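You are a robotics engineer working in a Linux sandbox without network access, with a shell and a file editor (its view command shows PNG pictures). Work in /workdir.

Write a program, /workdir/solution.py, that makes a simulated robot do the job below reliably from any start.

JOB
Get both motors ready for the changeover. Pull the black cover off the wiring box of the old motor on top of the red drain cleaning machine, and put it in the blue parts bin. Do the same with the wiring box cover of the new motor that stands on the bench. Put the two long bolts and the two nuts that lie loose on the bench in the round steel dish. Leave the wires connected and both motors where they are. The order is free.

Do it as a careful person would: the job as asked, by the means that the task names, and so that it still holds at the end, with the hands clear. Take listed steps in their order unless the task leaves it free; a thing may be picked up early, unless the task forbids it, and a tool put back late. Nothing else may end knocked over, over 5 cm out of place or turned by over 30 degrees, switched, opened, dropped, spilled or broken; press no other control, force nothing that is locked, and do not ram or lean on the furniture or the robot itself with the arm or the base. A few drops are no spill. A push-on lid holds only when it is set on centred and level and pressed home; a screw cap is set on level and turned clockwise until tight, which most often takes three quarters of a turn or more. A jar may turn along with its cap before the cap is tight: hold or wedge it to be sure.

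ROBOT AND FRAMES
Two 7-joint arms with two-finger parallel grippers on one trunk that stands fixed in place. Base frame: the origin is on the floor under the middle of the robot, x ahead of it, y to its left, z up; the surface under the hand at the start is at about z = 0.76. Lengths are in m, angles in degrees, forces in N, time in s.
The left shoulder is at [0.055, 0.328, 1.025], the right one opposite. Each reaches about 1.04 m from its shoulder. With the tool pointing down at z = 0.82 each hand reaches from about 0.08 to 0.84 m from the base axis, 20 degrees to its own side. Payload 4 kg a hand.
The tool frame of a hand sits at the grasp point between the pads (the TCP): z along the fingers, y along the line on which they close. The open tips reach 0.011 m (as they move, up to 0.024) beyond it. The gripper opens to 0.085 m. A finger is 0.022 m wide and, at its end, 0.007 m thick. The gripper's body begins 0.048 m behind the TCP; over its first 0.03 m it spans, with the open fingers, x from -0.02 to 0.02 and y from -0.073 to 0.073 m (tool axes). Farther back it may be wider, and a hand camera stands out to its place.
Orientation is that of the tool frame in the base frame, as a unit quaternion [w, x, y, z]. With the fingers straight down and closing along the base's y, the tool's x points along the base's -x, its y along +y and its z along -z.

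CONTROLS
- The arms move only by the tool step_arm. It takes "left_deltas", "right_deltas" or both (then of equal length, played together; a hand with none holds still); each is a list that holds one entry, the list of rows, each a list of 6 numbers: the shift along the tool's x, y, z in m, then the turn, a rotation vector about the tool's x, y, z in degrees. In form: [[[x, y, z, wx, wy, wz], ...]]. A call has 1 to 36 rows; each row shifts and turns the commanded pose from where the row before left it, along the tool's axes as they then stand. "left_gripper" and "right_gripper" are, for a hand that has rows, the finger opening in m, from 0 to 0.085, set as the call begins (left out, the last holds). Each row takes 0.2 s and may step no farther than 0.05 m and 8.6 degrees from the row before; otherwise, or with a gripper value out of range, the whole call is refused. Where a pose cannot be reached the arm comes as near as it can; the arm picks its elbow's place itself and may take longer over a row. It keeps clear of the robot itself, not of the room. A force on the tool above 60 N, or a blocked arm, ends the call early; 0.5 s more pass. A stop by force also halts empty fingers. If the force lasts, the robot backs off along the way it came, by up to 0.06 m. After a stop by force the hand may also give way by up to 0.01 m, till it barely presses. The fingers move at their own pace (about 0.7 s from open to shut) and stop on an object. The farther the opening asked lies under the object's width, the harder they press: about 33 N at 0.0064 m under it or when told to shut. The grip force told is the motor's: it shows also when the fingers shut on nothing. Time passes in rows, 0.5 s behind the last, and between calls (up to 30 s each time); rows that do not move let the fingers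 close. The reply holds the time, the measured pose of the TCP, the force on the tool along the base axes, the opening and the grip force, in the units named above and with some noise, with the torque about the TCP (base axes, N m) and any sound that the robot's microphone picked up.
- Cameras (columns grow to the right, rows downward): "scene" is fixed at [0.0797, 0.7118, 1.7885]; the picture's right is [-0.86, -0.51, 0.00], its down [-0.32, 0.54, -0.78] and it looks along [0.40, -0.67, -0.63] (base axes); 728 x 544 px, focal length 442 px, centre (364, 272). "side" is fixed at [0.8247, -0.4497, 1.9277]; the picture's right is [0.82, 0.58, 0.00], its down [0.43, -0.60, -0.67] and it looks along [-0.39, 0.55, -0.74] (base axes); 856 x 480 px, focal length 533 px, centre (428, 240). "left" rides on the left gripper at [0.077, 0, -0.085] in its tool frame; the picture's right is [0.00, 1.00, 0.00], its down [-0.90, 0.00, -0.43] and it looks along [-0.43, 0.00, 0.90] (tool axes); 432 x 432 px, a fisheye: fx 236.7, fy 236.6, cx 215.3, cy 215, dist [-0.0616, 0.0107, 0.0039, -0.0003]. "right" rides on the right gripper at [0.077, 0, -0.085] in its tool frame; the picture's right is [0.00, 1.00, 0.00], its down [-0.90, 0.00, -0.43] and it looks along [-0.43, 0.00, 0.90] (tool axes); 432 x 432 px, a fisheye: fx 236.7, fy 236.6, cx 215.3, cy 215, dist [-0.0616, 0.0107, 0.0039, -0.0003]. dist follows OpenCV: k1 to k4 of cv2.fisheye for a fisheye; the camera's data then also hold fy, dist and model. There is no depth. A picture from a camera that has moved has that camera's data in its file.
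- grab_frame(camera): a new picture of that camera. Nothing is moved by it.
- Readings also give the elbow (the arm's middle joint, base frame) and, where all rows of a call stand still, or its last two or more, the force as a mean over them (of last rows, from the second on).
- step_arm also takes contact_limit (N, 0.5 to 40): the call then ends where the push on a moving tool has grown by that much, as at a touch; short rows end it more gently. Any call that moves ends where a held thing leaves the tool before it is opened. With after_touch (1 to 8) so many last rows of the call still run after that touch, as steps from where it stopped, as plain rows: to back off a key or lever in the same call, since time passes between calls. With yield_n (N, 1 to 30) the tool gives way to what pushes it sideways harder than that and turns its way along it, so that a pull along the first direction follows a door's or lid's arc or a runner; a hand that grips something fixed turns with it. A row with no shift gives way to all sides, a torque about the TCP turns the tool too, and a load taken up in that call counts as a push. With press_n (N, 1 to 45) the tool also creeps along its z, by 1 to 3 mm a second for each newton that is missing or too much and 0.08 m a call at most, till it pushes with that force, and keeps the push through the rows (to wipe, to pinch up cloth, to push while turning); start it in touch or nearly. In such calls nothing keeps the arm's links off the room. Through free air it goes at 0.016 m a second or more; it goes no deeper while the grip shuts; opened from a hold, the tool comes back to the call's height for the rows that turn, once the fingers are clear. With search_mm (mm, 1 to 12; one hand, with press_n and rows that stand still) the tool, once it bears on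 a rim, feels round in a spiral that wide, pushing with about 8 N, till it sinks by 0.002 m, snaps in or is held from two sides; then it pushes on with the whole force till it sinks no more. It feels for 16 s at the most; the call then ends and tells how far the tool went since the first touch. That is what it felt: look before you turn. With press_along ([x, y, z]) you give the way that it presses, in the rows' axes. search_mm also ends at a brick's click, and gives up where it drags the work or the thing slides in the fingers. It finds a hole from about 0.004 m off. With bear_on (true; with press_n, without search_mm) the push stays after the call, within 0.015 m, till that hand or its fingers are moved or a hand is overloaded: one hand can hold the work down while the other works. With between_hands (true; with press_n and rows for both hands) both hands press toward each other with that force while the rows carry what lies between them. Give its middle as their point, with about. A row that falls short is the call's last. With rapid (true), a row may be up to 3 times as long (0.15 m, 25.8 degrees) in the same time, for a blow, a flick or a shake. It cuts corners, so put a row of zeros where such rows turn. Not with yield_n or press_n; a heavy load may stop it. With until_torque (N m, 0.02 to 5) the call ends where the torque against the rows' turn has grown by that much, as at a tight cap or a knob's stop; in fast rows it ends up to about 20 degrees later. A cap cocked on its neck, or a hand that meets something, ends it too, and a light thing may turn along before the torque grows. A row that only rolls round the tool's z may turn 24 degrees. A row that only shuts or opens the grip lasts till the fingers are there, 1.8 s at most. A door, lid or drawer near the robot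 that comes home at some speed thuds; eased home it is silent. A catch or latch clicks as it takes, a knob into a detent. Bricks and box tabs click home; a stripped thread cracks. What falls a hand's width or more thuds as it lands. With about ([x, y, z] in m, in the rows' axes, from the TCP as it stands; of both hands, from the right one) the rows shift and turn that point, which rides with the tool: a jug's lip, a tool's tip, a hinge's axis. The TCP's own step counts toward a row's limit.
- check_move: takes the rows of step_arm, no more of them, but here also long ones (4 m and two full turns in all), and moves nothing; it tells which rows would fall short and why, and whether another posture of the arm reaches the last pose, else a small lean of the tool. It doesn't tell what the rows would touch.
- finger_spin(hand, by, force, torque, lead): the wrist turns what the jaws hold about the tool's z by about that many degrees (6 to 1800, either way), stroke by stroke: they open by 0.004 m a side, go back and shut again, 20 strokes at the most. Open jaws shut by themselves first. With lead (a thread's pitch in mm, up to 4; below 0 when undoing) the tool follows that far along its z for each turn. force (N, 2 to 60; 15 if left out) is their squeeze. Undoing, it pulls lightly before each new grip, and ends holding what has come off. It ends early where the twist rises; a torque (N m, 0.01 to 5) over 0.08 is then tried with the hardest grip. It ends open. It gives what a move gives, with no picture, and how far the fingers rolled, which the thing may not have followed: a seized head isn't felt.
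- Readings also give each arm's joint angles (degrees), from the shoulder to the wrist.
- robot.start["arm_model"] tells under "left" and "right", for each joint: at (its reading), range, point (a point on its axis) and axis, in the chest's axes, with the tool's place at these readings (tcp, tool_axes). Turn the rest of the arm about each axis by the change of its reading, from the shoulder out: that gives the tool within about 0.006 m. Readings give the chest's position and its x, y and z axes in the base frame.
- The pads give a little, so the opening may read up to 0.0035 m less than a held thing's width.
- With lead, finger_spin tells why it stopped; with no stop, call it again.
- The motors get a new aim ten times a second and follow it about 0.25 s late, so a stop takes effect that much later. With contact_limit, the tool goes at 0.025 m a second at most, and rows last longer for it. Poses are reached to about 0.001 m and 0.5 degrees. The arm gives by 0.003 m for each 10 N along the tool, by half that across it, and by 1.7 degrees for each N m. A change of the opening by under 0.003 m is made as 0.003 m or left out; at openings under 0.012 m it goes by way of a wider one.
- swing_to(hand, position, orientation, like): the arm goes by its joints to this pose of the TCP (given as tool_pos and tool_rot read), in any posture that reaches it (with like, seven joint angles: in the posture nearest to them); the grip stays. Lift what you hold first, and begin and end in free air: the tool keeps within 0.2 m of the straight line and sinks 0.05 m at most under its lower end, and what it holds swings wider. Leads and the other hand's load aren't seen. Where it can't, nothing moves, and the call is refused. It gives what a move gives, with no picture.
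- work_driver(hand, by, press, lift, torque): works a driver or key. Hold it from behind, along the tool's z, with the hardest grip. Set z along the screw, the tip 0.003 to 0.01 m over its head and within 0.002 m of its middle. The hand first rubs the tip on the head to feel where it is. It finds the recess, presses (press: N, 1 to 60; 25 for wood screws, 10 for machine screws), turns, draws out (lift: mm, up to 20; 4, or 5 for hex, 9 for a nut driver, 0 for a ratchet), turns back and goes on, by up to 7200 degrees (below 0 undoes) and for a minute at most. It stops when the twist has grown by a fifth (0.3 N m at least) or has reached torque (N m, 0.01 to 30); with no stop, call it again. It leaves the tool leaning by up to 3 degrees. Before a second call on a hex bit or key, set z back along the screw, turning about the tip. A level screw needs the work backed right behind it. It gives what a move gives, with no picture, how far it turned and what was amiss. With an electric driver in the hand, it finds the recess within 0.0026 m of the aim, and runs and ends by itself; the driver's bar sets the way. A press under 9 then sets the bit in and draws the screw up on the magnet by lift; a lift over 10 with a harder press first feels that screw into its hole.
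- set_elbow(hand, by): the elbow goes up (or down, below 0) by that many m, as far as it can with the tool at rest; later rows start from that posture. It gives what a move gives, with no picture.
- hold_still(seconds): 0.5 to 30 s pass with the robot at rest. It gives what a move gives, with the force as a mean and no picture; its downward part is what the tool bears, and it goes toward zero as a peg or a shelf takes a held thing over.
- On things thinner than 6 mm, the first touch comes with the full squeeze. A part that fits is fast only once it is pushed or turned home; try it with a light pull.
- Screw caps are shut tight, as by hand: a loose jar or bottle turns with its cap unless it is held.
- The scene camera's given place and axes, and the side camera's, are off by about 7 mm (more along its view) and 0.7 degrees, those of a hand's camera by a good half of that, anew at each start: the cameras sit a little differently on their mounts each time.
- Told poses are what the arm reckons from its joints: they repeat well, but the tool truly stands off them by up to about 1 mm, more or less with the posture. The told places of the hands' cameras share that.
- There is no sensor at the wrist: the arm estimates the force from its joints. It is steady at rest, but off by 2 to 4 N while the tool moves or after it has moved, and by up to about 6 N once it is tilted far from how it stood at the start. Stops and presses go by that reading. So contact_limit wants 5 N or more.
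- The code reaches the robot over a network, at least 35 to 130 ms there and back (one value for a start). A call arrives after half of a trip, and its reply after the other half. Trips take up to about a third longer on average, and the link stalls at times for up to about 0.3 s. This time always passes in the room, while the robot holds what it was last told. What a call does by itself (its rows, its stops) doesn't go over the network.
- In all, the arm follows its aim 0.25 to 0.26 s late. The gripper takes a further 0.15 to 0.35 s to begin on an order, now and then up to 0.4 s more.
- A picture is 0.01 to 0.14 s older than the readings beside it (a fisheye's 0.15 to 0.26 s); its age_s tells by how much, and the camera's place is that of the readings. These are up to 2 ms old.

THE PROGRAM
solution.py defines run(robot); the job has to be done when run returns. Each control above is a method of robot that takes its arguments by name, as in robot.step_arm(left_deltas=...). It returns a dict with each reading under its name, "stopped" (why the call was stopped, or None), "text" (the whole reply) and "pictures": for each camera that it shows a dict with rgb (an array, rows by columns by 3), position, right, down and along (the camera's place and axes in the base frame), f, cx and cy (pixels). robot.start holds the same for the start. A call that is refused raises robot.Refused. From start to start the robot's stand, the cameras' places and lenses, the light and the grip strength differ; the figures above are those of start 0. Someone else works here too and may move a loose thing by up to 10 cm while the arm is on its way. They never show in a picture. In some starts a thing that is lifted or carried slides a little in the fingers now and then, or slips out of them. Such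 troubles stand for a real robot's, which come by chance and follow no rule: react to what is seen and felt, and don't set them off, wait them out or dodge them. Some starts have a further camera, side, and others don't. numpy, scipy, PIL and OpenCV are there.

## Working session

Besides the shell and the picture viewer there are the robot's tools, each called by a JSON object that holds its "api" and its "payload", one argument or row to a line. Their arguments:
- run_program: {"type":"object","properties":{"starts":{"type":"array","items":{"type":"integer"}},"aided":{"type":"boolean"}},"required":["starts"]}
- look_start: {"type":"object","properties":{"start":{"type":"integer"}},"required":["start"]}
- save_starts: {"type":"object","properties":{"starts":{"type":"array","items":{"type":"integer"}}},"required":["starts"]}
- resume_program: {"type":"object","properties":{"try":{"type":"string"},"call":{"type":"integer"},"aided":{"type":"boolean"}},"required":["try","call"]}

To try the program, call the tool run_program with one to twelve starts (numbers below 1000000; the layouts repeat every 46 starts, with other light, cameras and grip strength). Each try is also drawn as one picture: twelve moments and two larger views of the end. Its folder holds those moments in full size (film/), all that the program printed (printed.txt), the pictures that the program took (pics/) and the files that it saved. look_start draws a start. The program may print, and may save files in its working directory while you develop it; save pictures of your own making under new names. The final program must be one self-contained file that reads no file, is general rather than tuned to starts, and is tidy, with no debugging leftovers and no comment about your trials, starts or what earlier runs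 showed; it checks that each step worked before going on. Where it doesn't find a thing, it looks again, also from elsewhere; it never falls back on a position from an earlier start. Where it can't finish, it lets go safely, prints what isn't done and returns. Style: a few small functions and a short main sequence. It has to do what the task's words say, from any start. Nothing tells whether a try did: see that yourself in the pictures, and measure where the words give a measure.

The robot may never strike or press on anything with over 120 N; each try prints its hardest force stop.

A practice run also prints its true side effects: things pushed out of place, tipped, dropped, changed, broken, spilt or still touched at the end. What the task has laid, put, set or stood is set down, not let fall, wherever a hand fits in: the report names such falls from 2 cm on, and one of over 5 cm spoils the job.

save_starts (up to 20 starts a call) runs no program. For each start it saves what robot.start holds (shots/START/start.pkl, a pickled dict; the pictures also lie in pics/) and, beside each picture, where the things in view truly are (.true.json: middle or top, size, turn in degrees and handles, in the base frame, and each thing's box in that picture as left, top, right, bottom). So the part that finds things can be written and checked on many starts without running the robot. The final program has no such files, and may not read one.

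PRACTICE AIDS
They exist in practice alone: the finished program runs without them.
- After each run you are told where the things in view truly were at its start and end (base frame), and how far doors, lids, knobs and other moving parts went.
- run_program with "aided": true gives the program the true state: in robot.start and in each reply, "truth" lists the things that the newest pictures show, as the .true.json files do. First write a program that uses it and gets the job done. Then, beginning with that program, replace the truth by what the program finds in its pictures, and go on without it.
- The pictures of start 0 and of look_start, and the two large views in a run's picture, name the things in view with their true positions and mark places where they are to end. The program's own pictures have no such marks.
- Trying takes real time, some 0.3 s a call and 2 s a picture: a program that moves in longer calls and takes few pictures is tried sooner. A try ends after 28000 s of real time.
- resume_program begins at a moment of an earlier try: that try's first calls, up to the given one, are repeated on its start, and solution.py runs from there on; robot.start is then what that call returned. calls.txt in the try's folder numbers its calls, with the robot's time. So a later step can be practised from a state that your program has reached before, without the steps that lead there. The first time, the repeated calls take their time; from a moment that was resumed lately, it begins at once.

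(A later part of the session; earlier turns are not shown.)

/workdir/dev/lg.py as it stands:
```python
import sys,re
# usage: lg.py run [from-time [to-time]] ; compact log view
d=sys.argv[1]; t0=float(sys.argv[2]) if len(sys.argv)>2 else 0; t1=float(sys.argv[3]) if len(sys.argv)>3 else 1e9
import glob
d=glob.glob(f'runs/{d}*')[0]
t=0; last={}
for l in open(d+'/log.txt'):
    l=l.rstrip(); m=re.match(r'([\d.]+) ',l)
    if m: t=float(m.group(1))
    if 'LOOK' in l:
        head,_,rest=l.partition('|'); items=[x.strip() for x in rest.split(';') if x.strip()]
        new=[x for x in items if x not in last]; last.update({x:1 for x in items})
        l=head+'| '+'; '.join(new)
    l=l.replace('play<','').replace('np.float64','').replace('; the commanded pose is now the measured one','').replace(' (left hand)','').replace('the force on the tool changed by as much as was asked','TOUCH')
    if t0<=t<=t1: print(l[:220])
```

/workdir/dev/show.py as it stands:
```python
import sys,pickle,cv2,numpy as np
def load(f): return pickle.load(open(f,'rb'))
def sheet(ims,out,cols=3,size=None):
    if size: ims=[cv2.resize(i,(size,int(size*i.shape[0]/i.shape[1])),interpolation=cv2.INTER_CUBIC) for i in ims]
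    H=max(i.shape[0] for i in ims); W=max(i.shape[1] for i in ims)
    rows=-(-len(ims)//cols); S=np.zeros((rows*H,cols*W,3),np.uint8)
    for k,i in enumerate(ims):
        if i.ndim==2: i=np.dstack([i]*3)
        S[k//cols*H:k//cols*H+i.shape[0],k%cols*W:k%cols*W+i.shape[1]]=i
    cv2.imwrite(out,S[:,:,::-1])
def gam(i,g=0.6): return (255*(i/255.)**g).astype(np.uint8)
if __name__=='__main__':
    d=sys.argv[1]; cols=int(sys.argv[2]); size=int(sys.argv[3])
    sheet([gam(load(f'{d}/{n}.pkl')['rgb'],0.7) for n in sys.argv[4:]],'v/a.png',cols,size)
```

{"api": "run_program", "payload": {
  "starts": [1,8,12],
  "aided": true
}}

```text
start 1: the program ran to its end; ended at 325 s after 205 calls; force stops 0; side effects: none; picture: runs/013_start1/film.png
truly, at the start (base frame, m): bolt bin top [0.42, 0.3, 0.764], turned -90.0 degrees; bolt middle [0.38, 0.12, 0.769], turned -90.0 degrees; steel parts dish middle [0.39, -0.02, 0.777], turned -90.0 degrees; bolt middle [0.46, 0.13, 0.769], turned -90.0 degrees; nut middle [0.53, 0.09, 0.764], turned -90.0 degrees; nut middle [0.52, 0.0, 0.764], turned -90.0 degrees; new motor direction switch middle [0.404, -0.22, 0.909], turned to -0.0 degrees (shut -24.0, open 24.0); new motor box cover middle [0.368, -0.225, 0.862], turned -90.0 degrees; new motor pulley middle [0.48, -0.359, 0.835], turned to 0.0 degrees (shut 0.0, open 360.0); new motor reset button middle [0.466, -0.136, 0.885], slid to -0.0 (shut 0.0, open 0.003); new motor middle [0.462, -0.229, 0.838], turned -90.0 degrees; bolt bin middle [0.42, 0.3, 0.822], turned -90.0 degrees; nut driver middle [0.35, -0.51, 0.775], turned -90.0 degrees; old motor box cover middle [0.736, 0.207, 1.261], turned -96.0 degrees; machine cord middle [0.667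, -0.199, 0.846]
truly, at the end (base frame, m): bolt bin top [0.42, 0.3, 0.764], turned -90.0 degrees; bolt middle [0.427, 0.182, 0.769], turned -89.0 degrees; steel parts dish middle [0.39, -0.02, 0.777], turned -90.0 degrees; bolt middle [0.406, -0.017, 0.784], turned 88.0 degrees; nut middle [0.411, -0.001, 0.775], turned 45.0 degrees; nut middle [0.52, 0.0, 0.764], turned -90.0 degrees; bolt bin middle [0.42, 0.3, 0.822], turned -90.0 degrees; new motor box cover middle [0.42, 0.3, 0.774], turned -91.0 degrees; old motor box cover middle [0.42, 0.301, 0.767], turned -89.0 degrees; nut driver middle [0.35, -0.51, 0.775], turned -90.0 degrees; new motor pulley middle [0.48, -0.359, 0.835], turned to 0.0 degrees (shut 0.0, open 360.0); green wire middle [0.746, 0.214, 1.245]; black wire middle [0.742, 0.192, 1.246]; white wire middle [0.751, 0.192, 1.236]; black wire terminal middle [0.751, 0.23, 1.271], turned -53.0 degrees; new motor direction switch middle [0.404, -0.22, 0.909], turned to 0.0 degrees (shut -24.0, open 24.0)
truly, parts that move: new motor direction switch turns from -24 (shut) to 24 (open) degrees: -0 at the start, -0 to -0 on the way, 0 at the end; new motor pulley turns from 0 (shut) to 360 (open) degrees: 0 at the start, 0 to 0 on the way, 0 at the end; new motor reset button slides from 0 (shut) to 3 (open) mm: -0 at the start, -0 to -0 on the way, -0 at the end; old motor direction switch turns from -24 (shut) to 24 (open) degrees: 0 at the start, 0 to 0 on the way, 0 at the end; guard clip bar turns from 0 (shut) to 0 (open) degrees: -0 at the start, -0 to -0 on the way, -0 at the end; old motor pulley turns from 0 (shut) to 360 (open) degrees: -0 at the start, -0 to -0 on the way, -0 at the end; folding handle turns from 0 (shut) to 180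 (open) degrees: -0 at the start, -0 to -0 on the way, -0 at the end; cable drum turns from 0 (shut) to 360 (open) degrees: -0 at the start, -0 to -0 on the way, 0 at the end
nut: it is no longer there
bolt: the fingers missed it
nut: it is no longer there
nut: it is no longer there
nut: it is no longer there
left arm: refused: it found no way there; nothing moved
Not put away: 1 bolt(s), 1 nut(s)

start 8: the program ran to its end; ended at 332 s after 201 calls; force stops 0; side effects: none; picture: runs/013_start8/film.png
truly, at the start (base frame, m): bolt bin top [0.42, 0.2, 0.764], turned -90.0 degrees; bolt middle [0.38, 0.02, 0.769], turned -90.0 degrees; steel parts dish middle [0.39, -0.12, 0.777], turned -90.0 degrees; bolt middle [0.46, 0.03, 0.769], turned -90.0 degrees; nut middle [0.53, -0.01, 0.764], turned -90.0 degrees; nut middle [0.52, -0.1, 0.764], turned -90.0 degrees; new motor direction switch middle [0.404, -0.32, 0.909], turned to -0.0 degrees (shut -24.0, open 24.0); new motor box cover middle [0.368, -0.325, 0.862], turned -90.0 degrees; new motor reset button middle [0.466, -0.236, 0.885], slid to -0.0 (shut 0.0, open 0.003); new motor middle [0.462, -0.329, 0.838], turned -90.0 degrees; new motor pulley middle [0.48, -0.459, 0.835], turned to 0.0 degrees (shut 0.0, open 360.0); bolt bin middle [0.42, 0.2, 0.822], turned -90.0 degrees; machine cord middle [0.667, -0.299, 0.846]; old motor hose barb middle [0.75, 0.161, 1.211], turned to -0.0 degrees (shut 0.0, open 3.0); old motor box cover middle [0.736, 0.107, 1.261], turned -96.0 degrees
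truly, at the end (base frame, m): bolt bin top [0.42, 0.2, 0.764], turned -90.0 degrees; bolt middle [0.413, -0.115, 0.78], turned 90.0 degrees; steel parts dish middle [0.39, -0.12, 0.777], turned -90.0 degrees; bolt middle [0.37, -0.114, 0.78], turned 89.0 degrees; nut middle [0.39, -0.091, 0.775], turned 91.0 degrees; nut middle [0.52, -0.1, 0.764], turned -90.0 degrees; bolt bin middle [0.42, 0.2, 0.822], turned -90.0 degrees; new motor pulley middle [0.48, -0.459, 0.835], turned to 0.0 degrees (shut 0.0, open 360.0); new motor box cover middle [0.419, 0.204, 0.774], turned -90.0 degrees; old motor box cover middle [0.419, 0.195, 0.767], turned -90.0 degrees; new motor blue wire middle [0.379, -0.348, 0.828]; nut driver middle [0.35, -0.61, 0.775], turned -90.0 degrees; old motor hose barb middle [0.75, 0.161, 1.211], turned to 0.0 degrees (shut 0.0, open 3.0); new motor middle [0.462, -0.329, 0.838], turned -90.0 degrees; black wire middle [0.742, 0.092, 1.246]
truly, parts that move: new motor direction switch turns from -24 (shut) to 24 (open) degrees: -0 at the start, -0 to -0 on the way, -0 at the end; new motor reset button slides from 0 (shut) to 3 (open) mm: -0 at the start, -0 to -0 on the way, -0 at the end; new motor pulley turns from 0 (shut) to 360 (open) degrees: 0 at the start, 0 to 0 on the way, 0 at the end; old motor hose barb turns from 0 (shut) to 3 (open) degrees: -0 at the start, -0 to -0 on the way, 0 at the end; old motor direction switch turns from -24 (shut) to 24 (open) degrees: 0 at the start, 0 to 0 on the way, 0 at the end; cable drum turns from 0 (shut) to 360 (open) degrees: -0 at the start, -0 to -0 on the way, -0 at the end; pliers handle turns from 0 (shut) to 28 (open) degrees: 0 at the start, 0 to 0 on the way, 0 at the end; folding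 handle turns from 0 (shut) to 180 (open) degrees: -0 at the start, -0 to -0 on the way, -0 at the end
nut: it is no longer there
nut: it is no longer there
nut: it is no longer there
left arm: refused: it found no way there; nothing moved
Not put away: 1 nut(s)

start 12: the program ran to its end; ended at 530 s after 319 calls; force stops 0; side effects: none; picture: runs/013_start12/film.png
truly, at the start (base frame, m): bolt bin top [0.47, 0.25, 0.764], turned -90.0 degrees; bolt middle [0.43, 0.07, 0.769], turned -90.0 degrees; steel parts dish middle [0.44, -0.07, 0.777], turned -90.0 degrees; bolt middle [0.51, 0.08, 0.769], turned -90.0 degrees; nut middle [0.58, 0.04, 0.764], turned -90.0 degrees; nut middle [0.57, -0.05, 0.764], turned -90.0 degrees; new motor direction switch middle [0.454, -0.27, 0.909], turned to -0.0 degrees (shut -24.0, open 24.0); new motor box cover middle [0.418, -0.275, 0.862], turned -90.0 degrees; new motor reset button middle [0.516, -0.186, 0.885], slid to -0.0 (shut 0.0, open 0.003); new motor middle [0.512, -0.279, 0.838], turned -90.0 degrees; new motor pulley middle [0.53, -0.409, 0.835], turned to 0.0 degrees (shut 0.0, open 360.0); bolt bin middle [0.47, 0.25, 0.822], turned -90.0 degrees; nut driver middle [0.4, -0.56, 0.775], turned -90.0 degrees
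truly, at the end (base frame, m): bolt bin top [0.47, 0.25, 0.764], turned -90.0 degrees; new motor cover clip middle [0.41, -0.267, 0.827], turned to 0.0 degrees (shut 0.0, open 0.0); bolt middle [0.458, -0.085, 0.78], turned 40.0 degrees; steel parts dish middle [0.44, -0.07, 0.777], turned -90.0 degrees; bolt middle [0.425, -0.05, 0.78], turned 50.0 degrees; nut middle [0.46, -0.049, 0.775], turned -7.0 degrees; nut middle [0.57, -0.05, 0.764], turned -90.0 degrees; bolt bin middle [0.47, 0.25, 0.822], turned -90.0 degrees; old motor box cover middle [0.47, 0.251, 0.767], turned -90.0 degrees; new motor cord locknut middle [0.435, -0.321, 0.859], turned to -0.0 degrees (shut 0.0, open 3.0); nut driver middle [0.4, -0.56, 0.775], turned -90.0 degrees; new motor direction switch middle [0.45, -0.264, 0.909], turned to -0.0 degrees (shut -24.0, open 24.0); new motor pulley middle [0.519, -0.407, 0.835], turned to -0.0 degrees (shut 0.0, open 360.0); new motor blue wire middle [0.424, -0.291, 0.828]
truly, parts that move: new motor direction switch turns from -24 (shut) to 24 (open) degrees: -0 at the start, -0 to -0 on the way, -0 at the end; new motor reset button slides from 0 (shut) to 3 (open) mm: -0 at the start, -0 to -0 on the way, -0 at the end; new motor pulley turns from 0 (shut) to 360 (open) degrees: 0 at the start, 0 to 0 on the way, -0 at the end; old motor direction switch turns from -24 (shut) to 24 (open) degrees: 0 at the start, 0 to 0 on the way, 0 at the end; cable drum turns from 0 (shut) to 360 (open) degrees: -0 at the start, -0 to -0 on the way, 0 at the end; folding handle turns from 0 (shut) to 180 (open) degrees: -0 at the start, -0 to -0 on the way, -0 at the end; guard clip bar turns from 0 (shut) to 0 (open) degrees: -0 at the start, -0 to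 -0 on the way, -0 at the end; motor plate turns from 0 (shut) to 0 (open) degrees: -0 at the start, -0 to -0 on the way, -0 at the end
nut: it is no longer there
nut: it is no longer there
nut: it is no longer there
nut: it is no longer there
new: stopped in row 5 (left hand): the held thing left the tool; the commanded pose is now the measured one
new: no cover is to be seen
new: the cover did not come off
new: the hand cannot get there
new: the cover did not come off
new: the hand cannot get there
new: the cover did not come off
new: no cover is to be seen
Not put away: 1 nut(s), the new motor's cover
```

```bash
cd /workdir && python3 dev/lg.py 013_start8 0 62 | cut -c1-170; echo; python3 dev/lg.py 013_start12 | grep -n "PRINT"
```

```text
1.9 go<tried [ 0.3298 -0.5504  1.1499] w 0.0851 0.1 F [1.5, -1.3, -0.6] q [-162  -16  -98   81  -17   97 -118]
5.2 go<travel<search<look_round<tried [0.4296 0.2001 1.1702] w 0.0851 0.0 F [-2.0, 3.6, -1.3] q [-46 -40 -50 117 -17  36 -98]
    LOOK p001 search<look_round<tried | bolt [0.38, 0.02, 0.769] -90.0/0; dish [0.39, -0.12, 0.777] -90.0/0; bolt [0.46, 0.03, 0.769] -90.0/0; nut [0.53, -0.01, 0.764] -9
    machine [ 0.7375  0.1059 -6.3742] 0.60698247
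10.6 go<go_home<look_round<tried [0.37   0.3007 1.1303] w 0.0851 0.0 F [-1.9, -1.4, 0.5] q [-24   0 -29  91   0  89  -5]
15.7 swing<go_home<look_round<tried [0.37   0.2999 1.1302] w 0.0851 0.1 F [-1.7, -1.0, 0.1] q [73 -5 64 93  4 89 -9]
18.9 go<travel<search<look_round<tried [0.4203 0.1002 1.0484] w 0.0851 0.1 F [-2.1, -1.2, 1.1] q [ 58  14  54 101 -38  73  97]
    LOOK p002 search<look_round<tried | 
22.1 go<travel<search<look_round<tried [0.4205 0.3005 1.0504] w 0.0851 0.0 F [-2.3, -1.8, -0.3] q [ 32  15  61 101 -35  86 126]
    LOOK p003 search<look_round<tried | 
    bin [ 0.4189  0.2007 -0.8621] 0.9975 1.0
25.5 go<travel<search<look_round<tried [0.4193 0.0992 1.0505] w 0.0851 0.1 F [-1.7, -1.1, 0.5] q [ 59  14  55 101 -38  73  97]
    LOOK p004 search<look_round<tried | 
    dish [ 0.3895 -0.1179] (0.76, 0.98)
27.9 go<travel<search<look_round<tried [0.4194 0.1006 1.0493] w 0.0851 0.1 F [-1.9, -1.5, 0.3] q [ 59  14  55 101 -38  73  98]
    LOOK p005 search<look_round<tried | 
    motor [ 0.3677 -0.32    2.3344] 0.9375 0.41666666
31.3 go<travel<search<look_round<tried [0.419  0.3008 1.0495] w 0.0851 0.0 F [-1.1, -2.2, 0.0] q [ 31  15  60 101 -35  86 127]
    LOOK p006 search<look_round<tried | 
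36.2 go<travel<search<look_round<tried [ 0.4208 -0.1806  1.0498] w 0.0851 0.0 F [-2.7, -0.6, 0.3] q [ 72  36  49  71 -49  74  68]
    LOOK p007 search<look_round<tried | 
    motor [ 0.3648 -0.3232 -1.2714] 0.8725 1.0
40.1 go<travel<loose_parts<stow_parts<tried [0.4194 0.1007 1.0504] w 0.0851 0.0 F [-2.2, -2.5, 0.3] q [ 60  14  56 101 -38  73  97]
    LOOK p008 loose_parts<stow_parts<tried | 
    dish [ 0.3895 -0.1178] (0.78, 0.98)
    motor [ 0.3671 -0.3205  0.4285] 0.925 0.41666666
    bolt [ 0.5285 -0.028  91.3755] [0.13 0.07 0.14 0.12 0.47 0.48 0.89 0.98 0.07 0.93]
    nut [  0.5295  -0.0106 -65.0041] [0.97 0.95 0.98 1.   0.99 0.97 0.93 0.92]
    bolt [   0.5224   -0.0793 -106.1077] [0.12 0.13 0.14 0.15 0.35 0.33 1.   1.   0.07 1.  ]
    nut [  0.5189  -0.0997 -32.3249] [0.94 0.95 0.98 0.95 0.98 0.98 0.94 0.97]
    bolt [ 0.4605  0.0291 90.2612] [1.   1.   1.   1.   1.   1.   0.98 0.97 0.97 0.97]
    bolt [ 0.3807  0.0224 91.5172] [1. 1. 1. 1. 1. 1. 1. 1. 1. 1.]
    parts [('nut', (0.5295), (-0.0106), -65), ('nut', (0.5189), (-0.0997), -32), ('bolt', (0.4605), (0.0291), 90), ('bolt', (0.3807), (0.0224), 92)]
45.5 go<hover<pick_part<tried<stow_parts<tried [ 0.5183 -0.1003  0.8458] w 0.0851 0.0 F [-1.9, -1.6, 0.3] q [ 65  62  59  60 -50  80  29]
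    LOOK p009 pick_part<tried<stow_parts<tried | 
    parts []
PRINT nut: it is no longer there
48.4 go<rise<let_go<tried<deliver<stow_parts<tried [ 0.5187 -0.1     1.02  ] w 0.0851 0.1 F [-1.4, -0.8, -0.2] q [ 60  54  62  38 -47 102  20]
49.8 grip<let_go<tried<deliver<stow_parts<tried [ 0.5185 -0.1001  1.0193] w 0.0851 0.1 F [-1.6, -0.8, 0.5] q [ 59  54  61  38 -47 102  20]
52.0 go<travel<loose_parts<stow_parts<tried [0.4196 0.0999 1.0506] w 0.0851 0.1 F [-0.6, -2.4, 0.1] q [ 54  13  48 101 -36  71  95]
    LOOK p010 loose_parts<stow_parts<tried | 
    dish [ 0.3897 -0.1179] (0.78, 0.98)
    motor [  0.4103  -0.243  -56.9625] 0.9225 0.5833333
    bolt [ 0.526  -0.0279 79.652 ] [0.08 0.07 0.09 0.09 0.46 0.46 0.9  0.97 0.07 0.93]
    nut [ 0.5297 -0.0105 74.6918] [1.   0.95 0.94 0.94 0.96 0.95 0.99 0.99]
    bolt [ 0.4608  0.0302 89.2166] [1.   0.99 1.   1.   1.   1.   1.   1.   0.98 0.99]
    bolt [   0.5219   -0.0808 -100.3211] [0.12 0.14 0.14 0.11 0.44 0.44 0.96 0.98 0.02 0.95]
    nut [ 0.5186 -0.0997 25.249 ] [0.97 0.94 0.94 0.95 0.95 0.97 0.97 1.  ]
    bolt [ 0.3815  0.0206 91.4227] [1. 1. 1. 1. 1. 1. 1. 1. 1. 1.]
    parts [('nut', (0.5297), (-0.0105), 75), ('bolt', (0.4608), (0.0302), 89), ('nut', (0.5186), (-0.0997), 25), ('bolt', (0.3815), (0.0206), 91)]
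56.8 go<hover<pick_part<tried<stow_parts<tried [ 0.5293 -0.0112  0.8442] w 0.0851 0.1 F [-0.5, 0.0, 0.7] q [ 57  52  43  74 -35  67  78]
    LOOK p011 pick_part<tried<stow_parts<tried | 
    bolt [  0.509   -0.0854 -58.7248] [0.17 0.08 0.07 0.11 0.47 0.53 0.9  0.99 0.18 1.  ]
    nut [ 0.5177 -0.1011 65.0807] [1. 1. 1. 1. 1. 1. 1. 1.]
    bolt [  0.3802   0.0194 -85.7649] [1. 1. 1. 1. 1. 1. 1. 1. 1. 1.]
    bolt [  0.5234  -0.0132 187.3517] [0.16 0.2  0.97 1.   0.66 0.73 0.23 0.31 0.16 0.35]
    nut [  0.5279  -0.0111 158.2798] [0.86 1.   1.   1.   1.   1.   1.   0.86]
    bolt [ 0.461   0.0309 88.2935] [1.   1.   1.   0.01 0.95 0.   0.72 0.   1.   0.49]
    nut [   0.4568    0.01   -113.443 ] [0.26 0.09 0.07 0.12 0.99 0.94 1.   0.93]
    parts [('nut', (0.5177), (-0.1011), 65), ('bolt', (0.3802), (0.0194), -86), ('nut', (0.5279), (-0.0111), 158)]
60.4 grip<pick_part<tried<stow_parts<tried [ 0.5292 -0.011   0.8448] w 0.0364 0.0 F [-0.5, -0.2, 0.5] q [ 57  52  43  74 -35  67  78]
61.9 go<hover<pick_part<tried<stow_parts<tried [ 0.528  -0.0118  0.846 ] w 0.0364 0.0 F [-0.5, -0.7, 0.3] q [ 57  52  43  74 -35  67  78]

32:PRINT nut: it is no longer there
49:PRINT nut: it is no longer there
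141:PRINT nut: it is no longer there
184:PRINT nut: it is no longer there
276:PRINT new: stopped in row 5: the held thing left the tool
296:PRINT new: no cover is to be seen
318:PRINT new: the cover did not come off
325:PRINT new: the hand cannot get there
347:PRINT new: the cover did not come off
362:PRINT new: the hand cannot get there
384:PRINT new: the cover did not come off
404:PRINT new: no cover is to be seen
408:PRINT Not put away: 1 nut(s), the new motor's cover
```

```bash
cd /workdir && python3 dev/lg.py 013_start12 | sed -n '255,326p' | grep -v "^    \(bolt\|nut\|dish\)" | cut -c1-190; python3 dev/lg.py 013_start8 | tail -22 | cut -c1-170
```

```text
    bin [0.4663 0.2494 0.1011] 0.9875 1.0
262.6 go<rise<let_go<tried<deliver<stow_cover [0.476  0.1609 1.0207] w 0.0851 0.0 F [-0.5, 0.2, 0.0] q [-121  -35 -130   77   -7   84 -102]
264.1 grip<let_go<tried<deliver<stow_cover [0.4757 0.1609 1.0201] w 0.0851 0.0 F [-0.5, 0.1, -0.1] q [-121  -35 -130   77   -7   84 -102]
267.1 go<go_home<tried<stow_cover [0.3704 0.2993 1.1301] w 0.0851 0.1 F [-1.2, 0.1, 0.0] q [-134   -1 -135   90   -1   89    0]
277.3 swing<go_home<tried<stow_cover [0.3699 0.3002 1.1299] w 0.0851 0.0 F [-1.5, 0.4, 0.7] q [ 75  -5  65  93   4  89 -10]
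280.8 go<travel<search<pull_cover<tried<stow_cover [ 0.4203 -0.1803  1.0499] w 0.0851 0.0 F [-1.1, 0.7, -1.2] q [ 67  33  38  70 -42  70  64]
    LOOK p034 search<pull_cover<tried<stow_cover | 
    motor [ 0.4206 -0.2751 -0.3299] 0.9075 1.0
288.9 go<pull_cover<tried<stow_cover [ 0.372  -0.2021  1.0237] w 0.0851 0.2 F [-1.6, -0.9, -1.1] q [ 93  37  12 115 112  60 -72]
290.3 go<take_cover<pull_cover<tried<stow_cover [ 0.3724 -0.2412  0.8726] w 0.0851 0.1 F [-2.8, -1.1, -1.6] q [ 92  60  10 106 115  65 -86]
    LOOK p035 take_cover<pull_cover<tried<stow_cover | 
    cover [-0.0012  0.0001  0.0056 -0.2952  0.6437 -0.0875] 0.4724445
292.8 go<take_cover<pull_cover<tried<stow_cover [ 0.3669 -0.2431  0.8746] w 0.0851 0.0 F [-1.0, -0.8, -1.2] q [ 92  60  10 106 116  66 -86]
    LOOK p036 take_cover<pull_cover<tried<stow_cover | 
    cover [-0.0005  0.0001  0.0012  0.0681  0.5809 -0.038 ] 0.46426895
295.5 go<take_cover<pull_cover<tried<stow_cover [ 0.3844 -0.3016  0.8696] w 0.0851 0.1 F [-1.9, -0.7, -2.3] q [ 90  63  10  94 114  61 -78]
297.4 feel<take_cover<pull_cover<tried<stow_cover [ 0.4084 -0.3156  0.8663] w 0.0851 0.2 F [-1.6, -1.0, -1.6] q [ 88  65  10  90 115  59 -76]
299.2 grip<take_cover<pull_cover<tried<stow_cover [ 0.4072 -0.315   0.8644] w 0.08 26.3 F [-4.0, 0.0, -1.4] q [ 88  64  10  91 116  59 -77]
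300.6 feel<take_cover<pull_cover<tried<stow_cover [ 0.3943 -0.3155  0.8698] w 0.08 26.3 F [-2.1, -0.9, -1.9] q [ 89  64  10  92 115  60 -77]
302.5 go<take_cover<pull_cover<tried<stow_cover [ 0.3661 -0.2427  0.8746] w 0.0704 0.1 F [-1.1, -2.0, -0.6] q [ 92  60   9 107 116  66 -86] stopped in row 5: the held thing left the tool
304.7 go<pull_cover<tried<stow_cover [ 0.3714 -0.2017  1.0232] w 0.0704 0.0 F [-1.0, -2.0, -2.1] q [ 92  37  10 115 113  61 -72]
PRINT new: stopped in row 5: the held thing left the tool
306.6 grip<let_go<tried<stow_cover [ 0.3715 -0.2018  1.0233] w 0.0851 0.1 F [-1.1, -2.0, -1.9] q [ 92  37  10 115 113  61 -72]
310.9 go<go_home<tried<stow_cover [0.3684 0.3001 1.128 ] w 0.0851 0.1 F [-0.6, -0.4, 0.3] q [67 -4 59 94  3 88 -8]
312.0 swing<go_home<tried<stow_cover [0.3702 0.3002 1.1298] w 0.0851 0.1 F [-1.7, -0.2, 0.2] q [67 -3 59 93  3 89 -8]
315.2 go<travel<search<pick_cover<tried<stow_cover [0.4191 0.1005 1.0487] w 0.0851 0.1 F [-1.3, 1.3, -0.2] q [ 54  13  47 101 -35  71  94]
    LOOK p037 search<pick_cover<tried<stow_cover | 
    cover [ 0.3618 -0.2596 79.2399] 0.82 1.0
318.4 go<travel<search<pick_cover<tried<stow_cover [0.4208 0.3001 1.0491] w 0.0851 0.0 F [-1.2, 1.1, 0.0] q [ 28  15  56 100 -34  86 126]
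    LOOK p038 search<pick_cover<tried<stow_cover | 
323.3 go<travel<search<pick_cover<tried<stow_cover [ 0.419  -0.1805  1.0489] w 0.0851 0.0 F [-1.0, 0.9, 0.6] q [ 69  34  41  71 -44  71  65]
    LOOK p039 search<pick_cover<tried<stow_cover | new cover [0.36, -0.256, 0.763] -102.0/180
    cover [  0.3597  -0.2592 -99.9036] 0.8025 1.0
327.2 go<travel<search<pick_cover<tried<stow_cover [0.3411 0.1    1.0493] w 0.0851 0.0 F [-0.7, 0.2, 0.3] q [ 65  -1  46 112 -26  62  82]
    LOOK p040 search<pick_cover<tried<stow_cover | 
    cover [   0.3615   -0.26   -101.2882] 0.8125 1.0
330.7 go<travel<search<pick_cover<tried<stow_cover [0.3403 0.3005 1.0501] w 0.0851 0.1 F [0.1, -0.4, 0.1] q [ 53  -3  72 112 -22  78 115]
    LOOK p041 search<pick_cover<tried<stow_cover | 
335.4 go<travel<search<pick_cover<tried<stow_cover [ 0.3395 -0.1809  1.0511] w 0.0851 0.2 F [-1.1, -0.1, -0.3] q [ 78  26  38  82 -38  63  58]
    LOOK p042 search<pick_cover<tried<stow_cover | 
    cover [ 0.3605 -0.2589 78.9332] 0.81 1.0
PRINT new: no cover is to be seen
338.2 grip<let_go<tried<deliver<stow_cover [ 0.3396 -0.1804  1.0513] w 0.0851 0.1 F [-0.8, 0.3, -0.2] q [ 77  26  38  82 -38  63  58]
342.2 go<go_home<tried<stow_cover [0.3701 0.3    1.1305] w 0.0851 0.0 F [-0.7, 0.4, 0.7] q [75 -4 66 93  4 89 -9]
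343.2 swing<go_home<tried<stow_cover [0.3708 0.2993 1.1303] w 0.0851 0.1 F [-1.8, 0.2, 1.3] q [74 -4 65 93  3 89 -9]
347.4 go<travel<search<pull_cover<tried<stow_cover [ 0.4175 -0.1794  1.0506] w 0.0851 0.0 F [-0.3, -0.4, -0.3] q [ 66  32  35  72 -41  69  64]
    LOOK p043 search<pull_cover<tried<stow_cover | 
    motor [ 0.4192 -0.2768 -0.0048] 0.835 1.0
    motor [  0.2168  -0.2254 -24.396 ] 0.7875 1.0
355.5 go<pull_cover<tried<stow_cover [ 0.371  -0.2033  1.023 ] w 0.0851 0.1 F [-2.4, -0.2, -2.4] q [ 89  37   6 114 112  63 -70]
357.0 go<take_cover<pull_cover<tried<stow_cover [ 0.3713 -0.2443  0.8727] w 0.0851 0.0 F [-2.0, -1.4, -2.8] q [ 89  60   5 105 115  68 -83]
    LOOK p044 take_cover<pull_cover<tried<stow_cover | 
    cover [ 0.0014  0.     -0.0027 -1.2018  1.2517  0.3009] 0.45951676
359.8 go<take_cover<pull_cover<tried<stow_cover [ 0.3737 -0.2418  0.8712] w 0.0851 0.0 F [-1.3, -0.6, -1.9] q [ 89  61   6 107 119  70 -87]
    LOOK p045 take_cover<pull_cover<tried<stow_cover | 
    cover [-0.0005 -0.0003 -0.0001 -0.0132 -0.2751 -0.346 ] 0.39667296
362.6 go<take_cover<pull_cover<tried<stow_cover [ 0.3926 -0.3014  0.8684] w 0.0851 0.0 F [-1.4, -0.3, -1.0] q [ 87  64   7  93 115  64 -76]
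364.5 feel<take_cover<pull_cover<tried<stow_cover [ 0.4165 -0.3143  0.8642] w 0.0851 0.0 F [-1.9, -1.2, -2.3] q [ 85  65   7  90 116  62 -76]
366.8 grip<take_cover<pull_cover<tried<stow_cover [ 0.4158 -0.314   0.8624] w 0.0752 16.7 F [-3.6, 1.1, -2.4] q [ 85  65   7  90 116  62 -76]
368.1 feel<take_cover<pull_cover<tried<stow_cover [ 0.4136 -0.3121  0.8629] w 0.0752 17.0 F [12.4, -5.7, -7.4] q [ 85  65   7  90 116  62 -76]
370.3 grip<take_cover<pull_cover<tried<stow_cover [ 0.4133 -0.3118  0.8633] w 0.0851 0.1 F [-1.8, -1.9, -1.7] q [ 85  65   7  90 116  62 -76]
371.9 go<take_cover<pull_cover<tried<stow_cover [ 0.3632 -0.2444  0.8756] w 0.0851 0.0 F [-1.8, -0.8, -2.1] q [ 89  60   5 106 117  70 -84]
374.9 go<pull_cover<tried<stow_cover [ 0.3709 -0.2043  1.0222] w 0.0851 0.1 F [-0.7, -0.4, -2.4] q [ 88  38   5 114 112  64 -70]
PRINT new: the cover did not come off
376.4 grip<let_go<tried<stow_cover [ 0.3703 -0.2041  1.0231] w 0.0851 0.2 F [-1.3, -1.5, -2.9] q [ 88  38   5 114 112  64 -70]
380.6 go<go_home<tried<stow_cover [0.3718 0.2994 1.1276] w 0.0851 0.1 F [-0.7, -0.5, -0.7] q [64 -3 57 93  2 88 -7]
381.6 swing<go_home<tried<stow_cover [0.3699 0.2998 1.1298] w 0.0851 0.0 F [-1.4, -0.3, -0.7] q [64 -3 56 93  3 89 -8]
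384.8 go<travel<search<pick_cover<tried<stow_cover [0.421  0.1001 1.0494] w 0.0851 0.0 F [-0.7, 1.0, 0.1] q [ 51  12  44 101 -36  70  94]
    LOOK p046 search<pick_cover<tried<stow_cover | new motor [0.511, -0.279, 0.838] -91.0/0
    cover [ 0.3521 -0.2584 78.9319] 0.855 1.0
PRINT new: the hand cannot get there
387.7 grip<let_go<tried<deliver<stow_cover [0.4208 0.1002 1.0496] w 0.0851 0.1 F [-1.0, 0.8, 0.1] q [ 51  12  44 101 -36  70  94]
294.4 go<take_cover<pull_cover<tried<stow_cover [ 0.3368 -0.349   0.8662] w 0.0851 0.1 F [-2.7, 3.0, -1.9] q [ 75  67 -21  89 126  78 -64]
296.2 feel<take_cover<pull_cover<tried<stow_cover [ 0.3597 -0.3651  0.8609] w 0.0851 0.0 F [-2.3, 1.8, -1.7] q [ 74  68 -20  85 128  75 -62]
298.0 grip<take_cover<pull_cover<tried<stow_cover [ 0.359  -0.3656  0.8623] w 0.0801 33.7 F [-0.4, 1.4, 1.2] q [ 74  68 -20  85 128  75 -62]
299.9 feel<take_cover<pull_cover<tried<stow_cover [ 0.3456 -0.3657  0.8652] w 0.0801 34.2 F [-1.8, 1.6, -2.7] q [ 75  68 -21  86 126  76 -61]
302.3 go<take_cover<pull_cover<tried<stow_cover [ 0.3175 -0.288   0.8708] w 0.0801 33.5 F [-2.6, 2.6, -3.0] q [ 75  64 -22 102 126  85 -71]
304.5 go<pull_cover<tried<stow_cover [ 0.3188 -0.2548  1.0231] w 0.0801 33.1 F [-2.5, 4.1, -3.5] q [ 72  43 -27 109 117  81 -60]
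308.9 go<travel<put_cover<tried<deliver<stow_cover [0.4216 0.29   0.9787] w 0.0801 33.0 F [-2.0, -2.7, 0.5] q [  4  14  18 108 154 -66 -63]
    LOOK p037 put_cover<tried<deliver<stow_cover | new cover [0.422, 0.331, 0.98] -89.0/11
    cover [ 0.0164  0.0016  0.0038 -0.446  -1.556   0.0261] 309.48785
    bin [ 0.4172  0.2007 -0.8549] 0.9925 1.0
    place 0.01502159561503924 0.003709235340467326 28.999999999908123
312.9 go<put_cover<tried<deliver<stow_cover [0.4179 0.1639 0.9123] w 0.0801 33.5 F [-1.5, -1.6, -0.4] q [ 10  21  10 117 137 -51 -60]
318.9 feel<put_cover<tried<deliver<stow_cover [0.4176 0.163  0.7871] w 0.0801 33.5 F [-2.0, -0.9, -0.6] q [  4  38   2 123 118 -35 -35] stopped in row 27: TOUCH; the comm
320.7 grip<release<put_cover<tried<deliver<stow_cover [0.4177 0.1631 0.7871] w 0.0851 0.1 F [-1.6, -1.3, -0.5] q [  4  38   2 123 118 -35 -35]
323.2 go<put_cover<tried<deliver<stow_cover [0.4215 0.29   0.9808] w 0.0851 0.0 F [-1.9, -2.6, -0.4] q [  6  13  20 108 154 -66 -64]
    LOOK p038 put_cover<tried<deliver<stow_cover | new cover [0.419, 0.204, 0.774] -90.0/0; old cover [0.419, 0.195, 0.767] -90.0/0
    bin [ 0.4171  0.1993 -0.8981] 0.9925 1.0
325.4 go<rise<let_go<tried<deliver<stow_cover [0.4206 0.2892 1.0204] w 0.0851 0.1 F [-2.3, -2.2, 0.1] q [  6  10  20 104 156 -72 -68]
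326.8 grip<let_go<tried<deliver<stow_cover [0.4206 0.2893 1.02  ] w 0.0851 0.0 F [-2.3, -2.1, -0.1] q [  6  11  20 104 156 -72 -68]
331.9 go<go_home<tried [0.3697 0.3007 1.1297] w 0.0851 0.1 F [-2.0, -0.3, -0.7] q [  74   36  120   93  149 -104 -136]
PRINT left arm: refused: it found no way there; nothing moved
PRINT Not put away: 1 nut(s)
```

```bash
cd /workdir && python3 dev/show.py runs/013_start12 3 560 p036 p045 p037 p039 p042 p032; tail -3 runs/013_start8/calls.txt
```

```text
198 325.4 s step_arm
199 326.8 s step_arm
200 331.9 s step_arm
```

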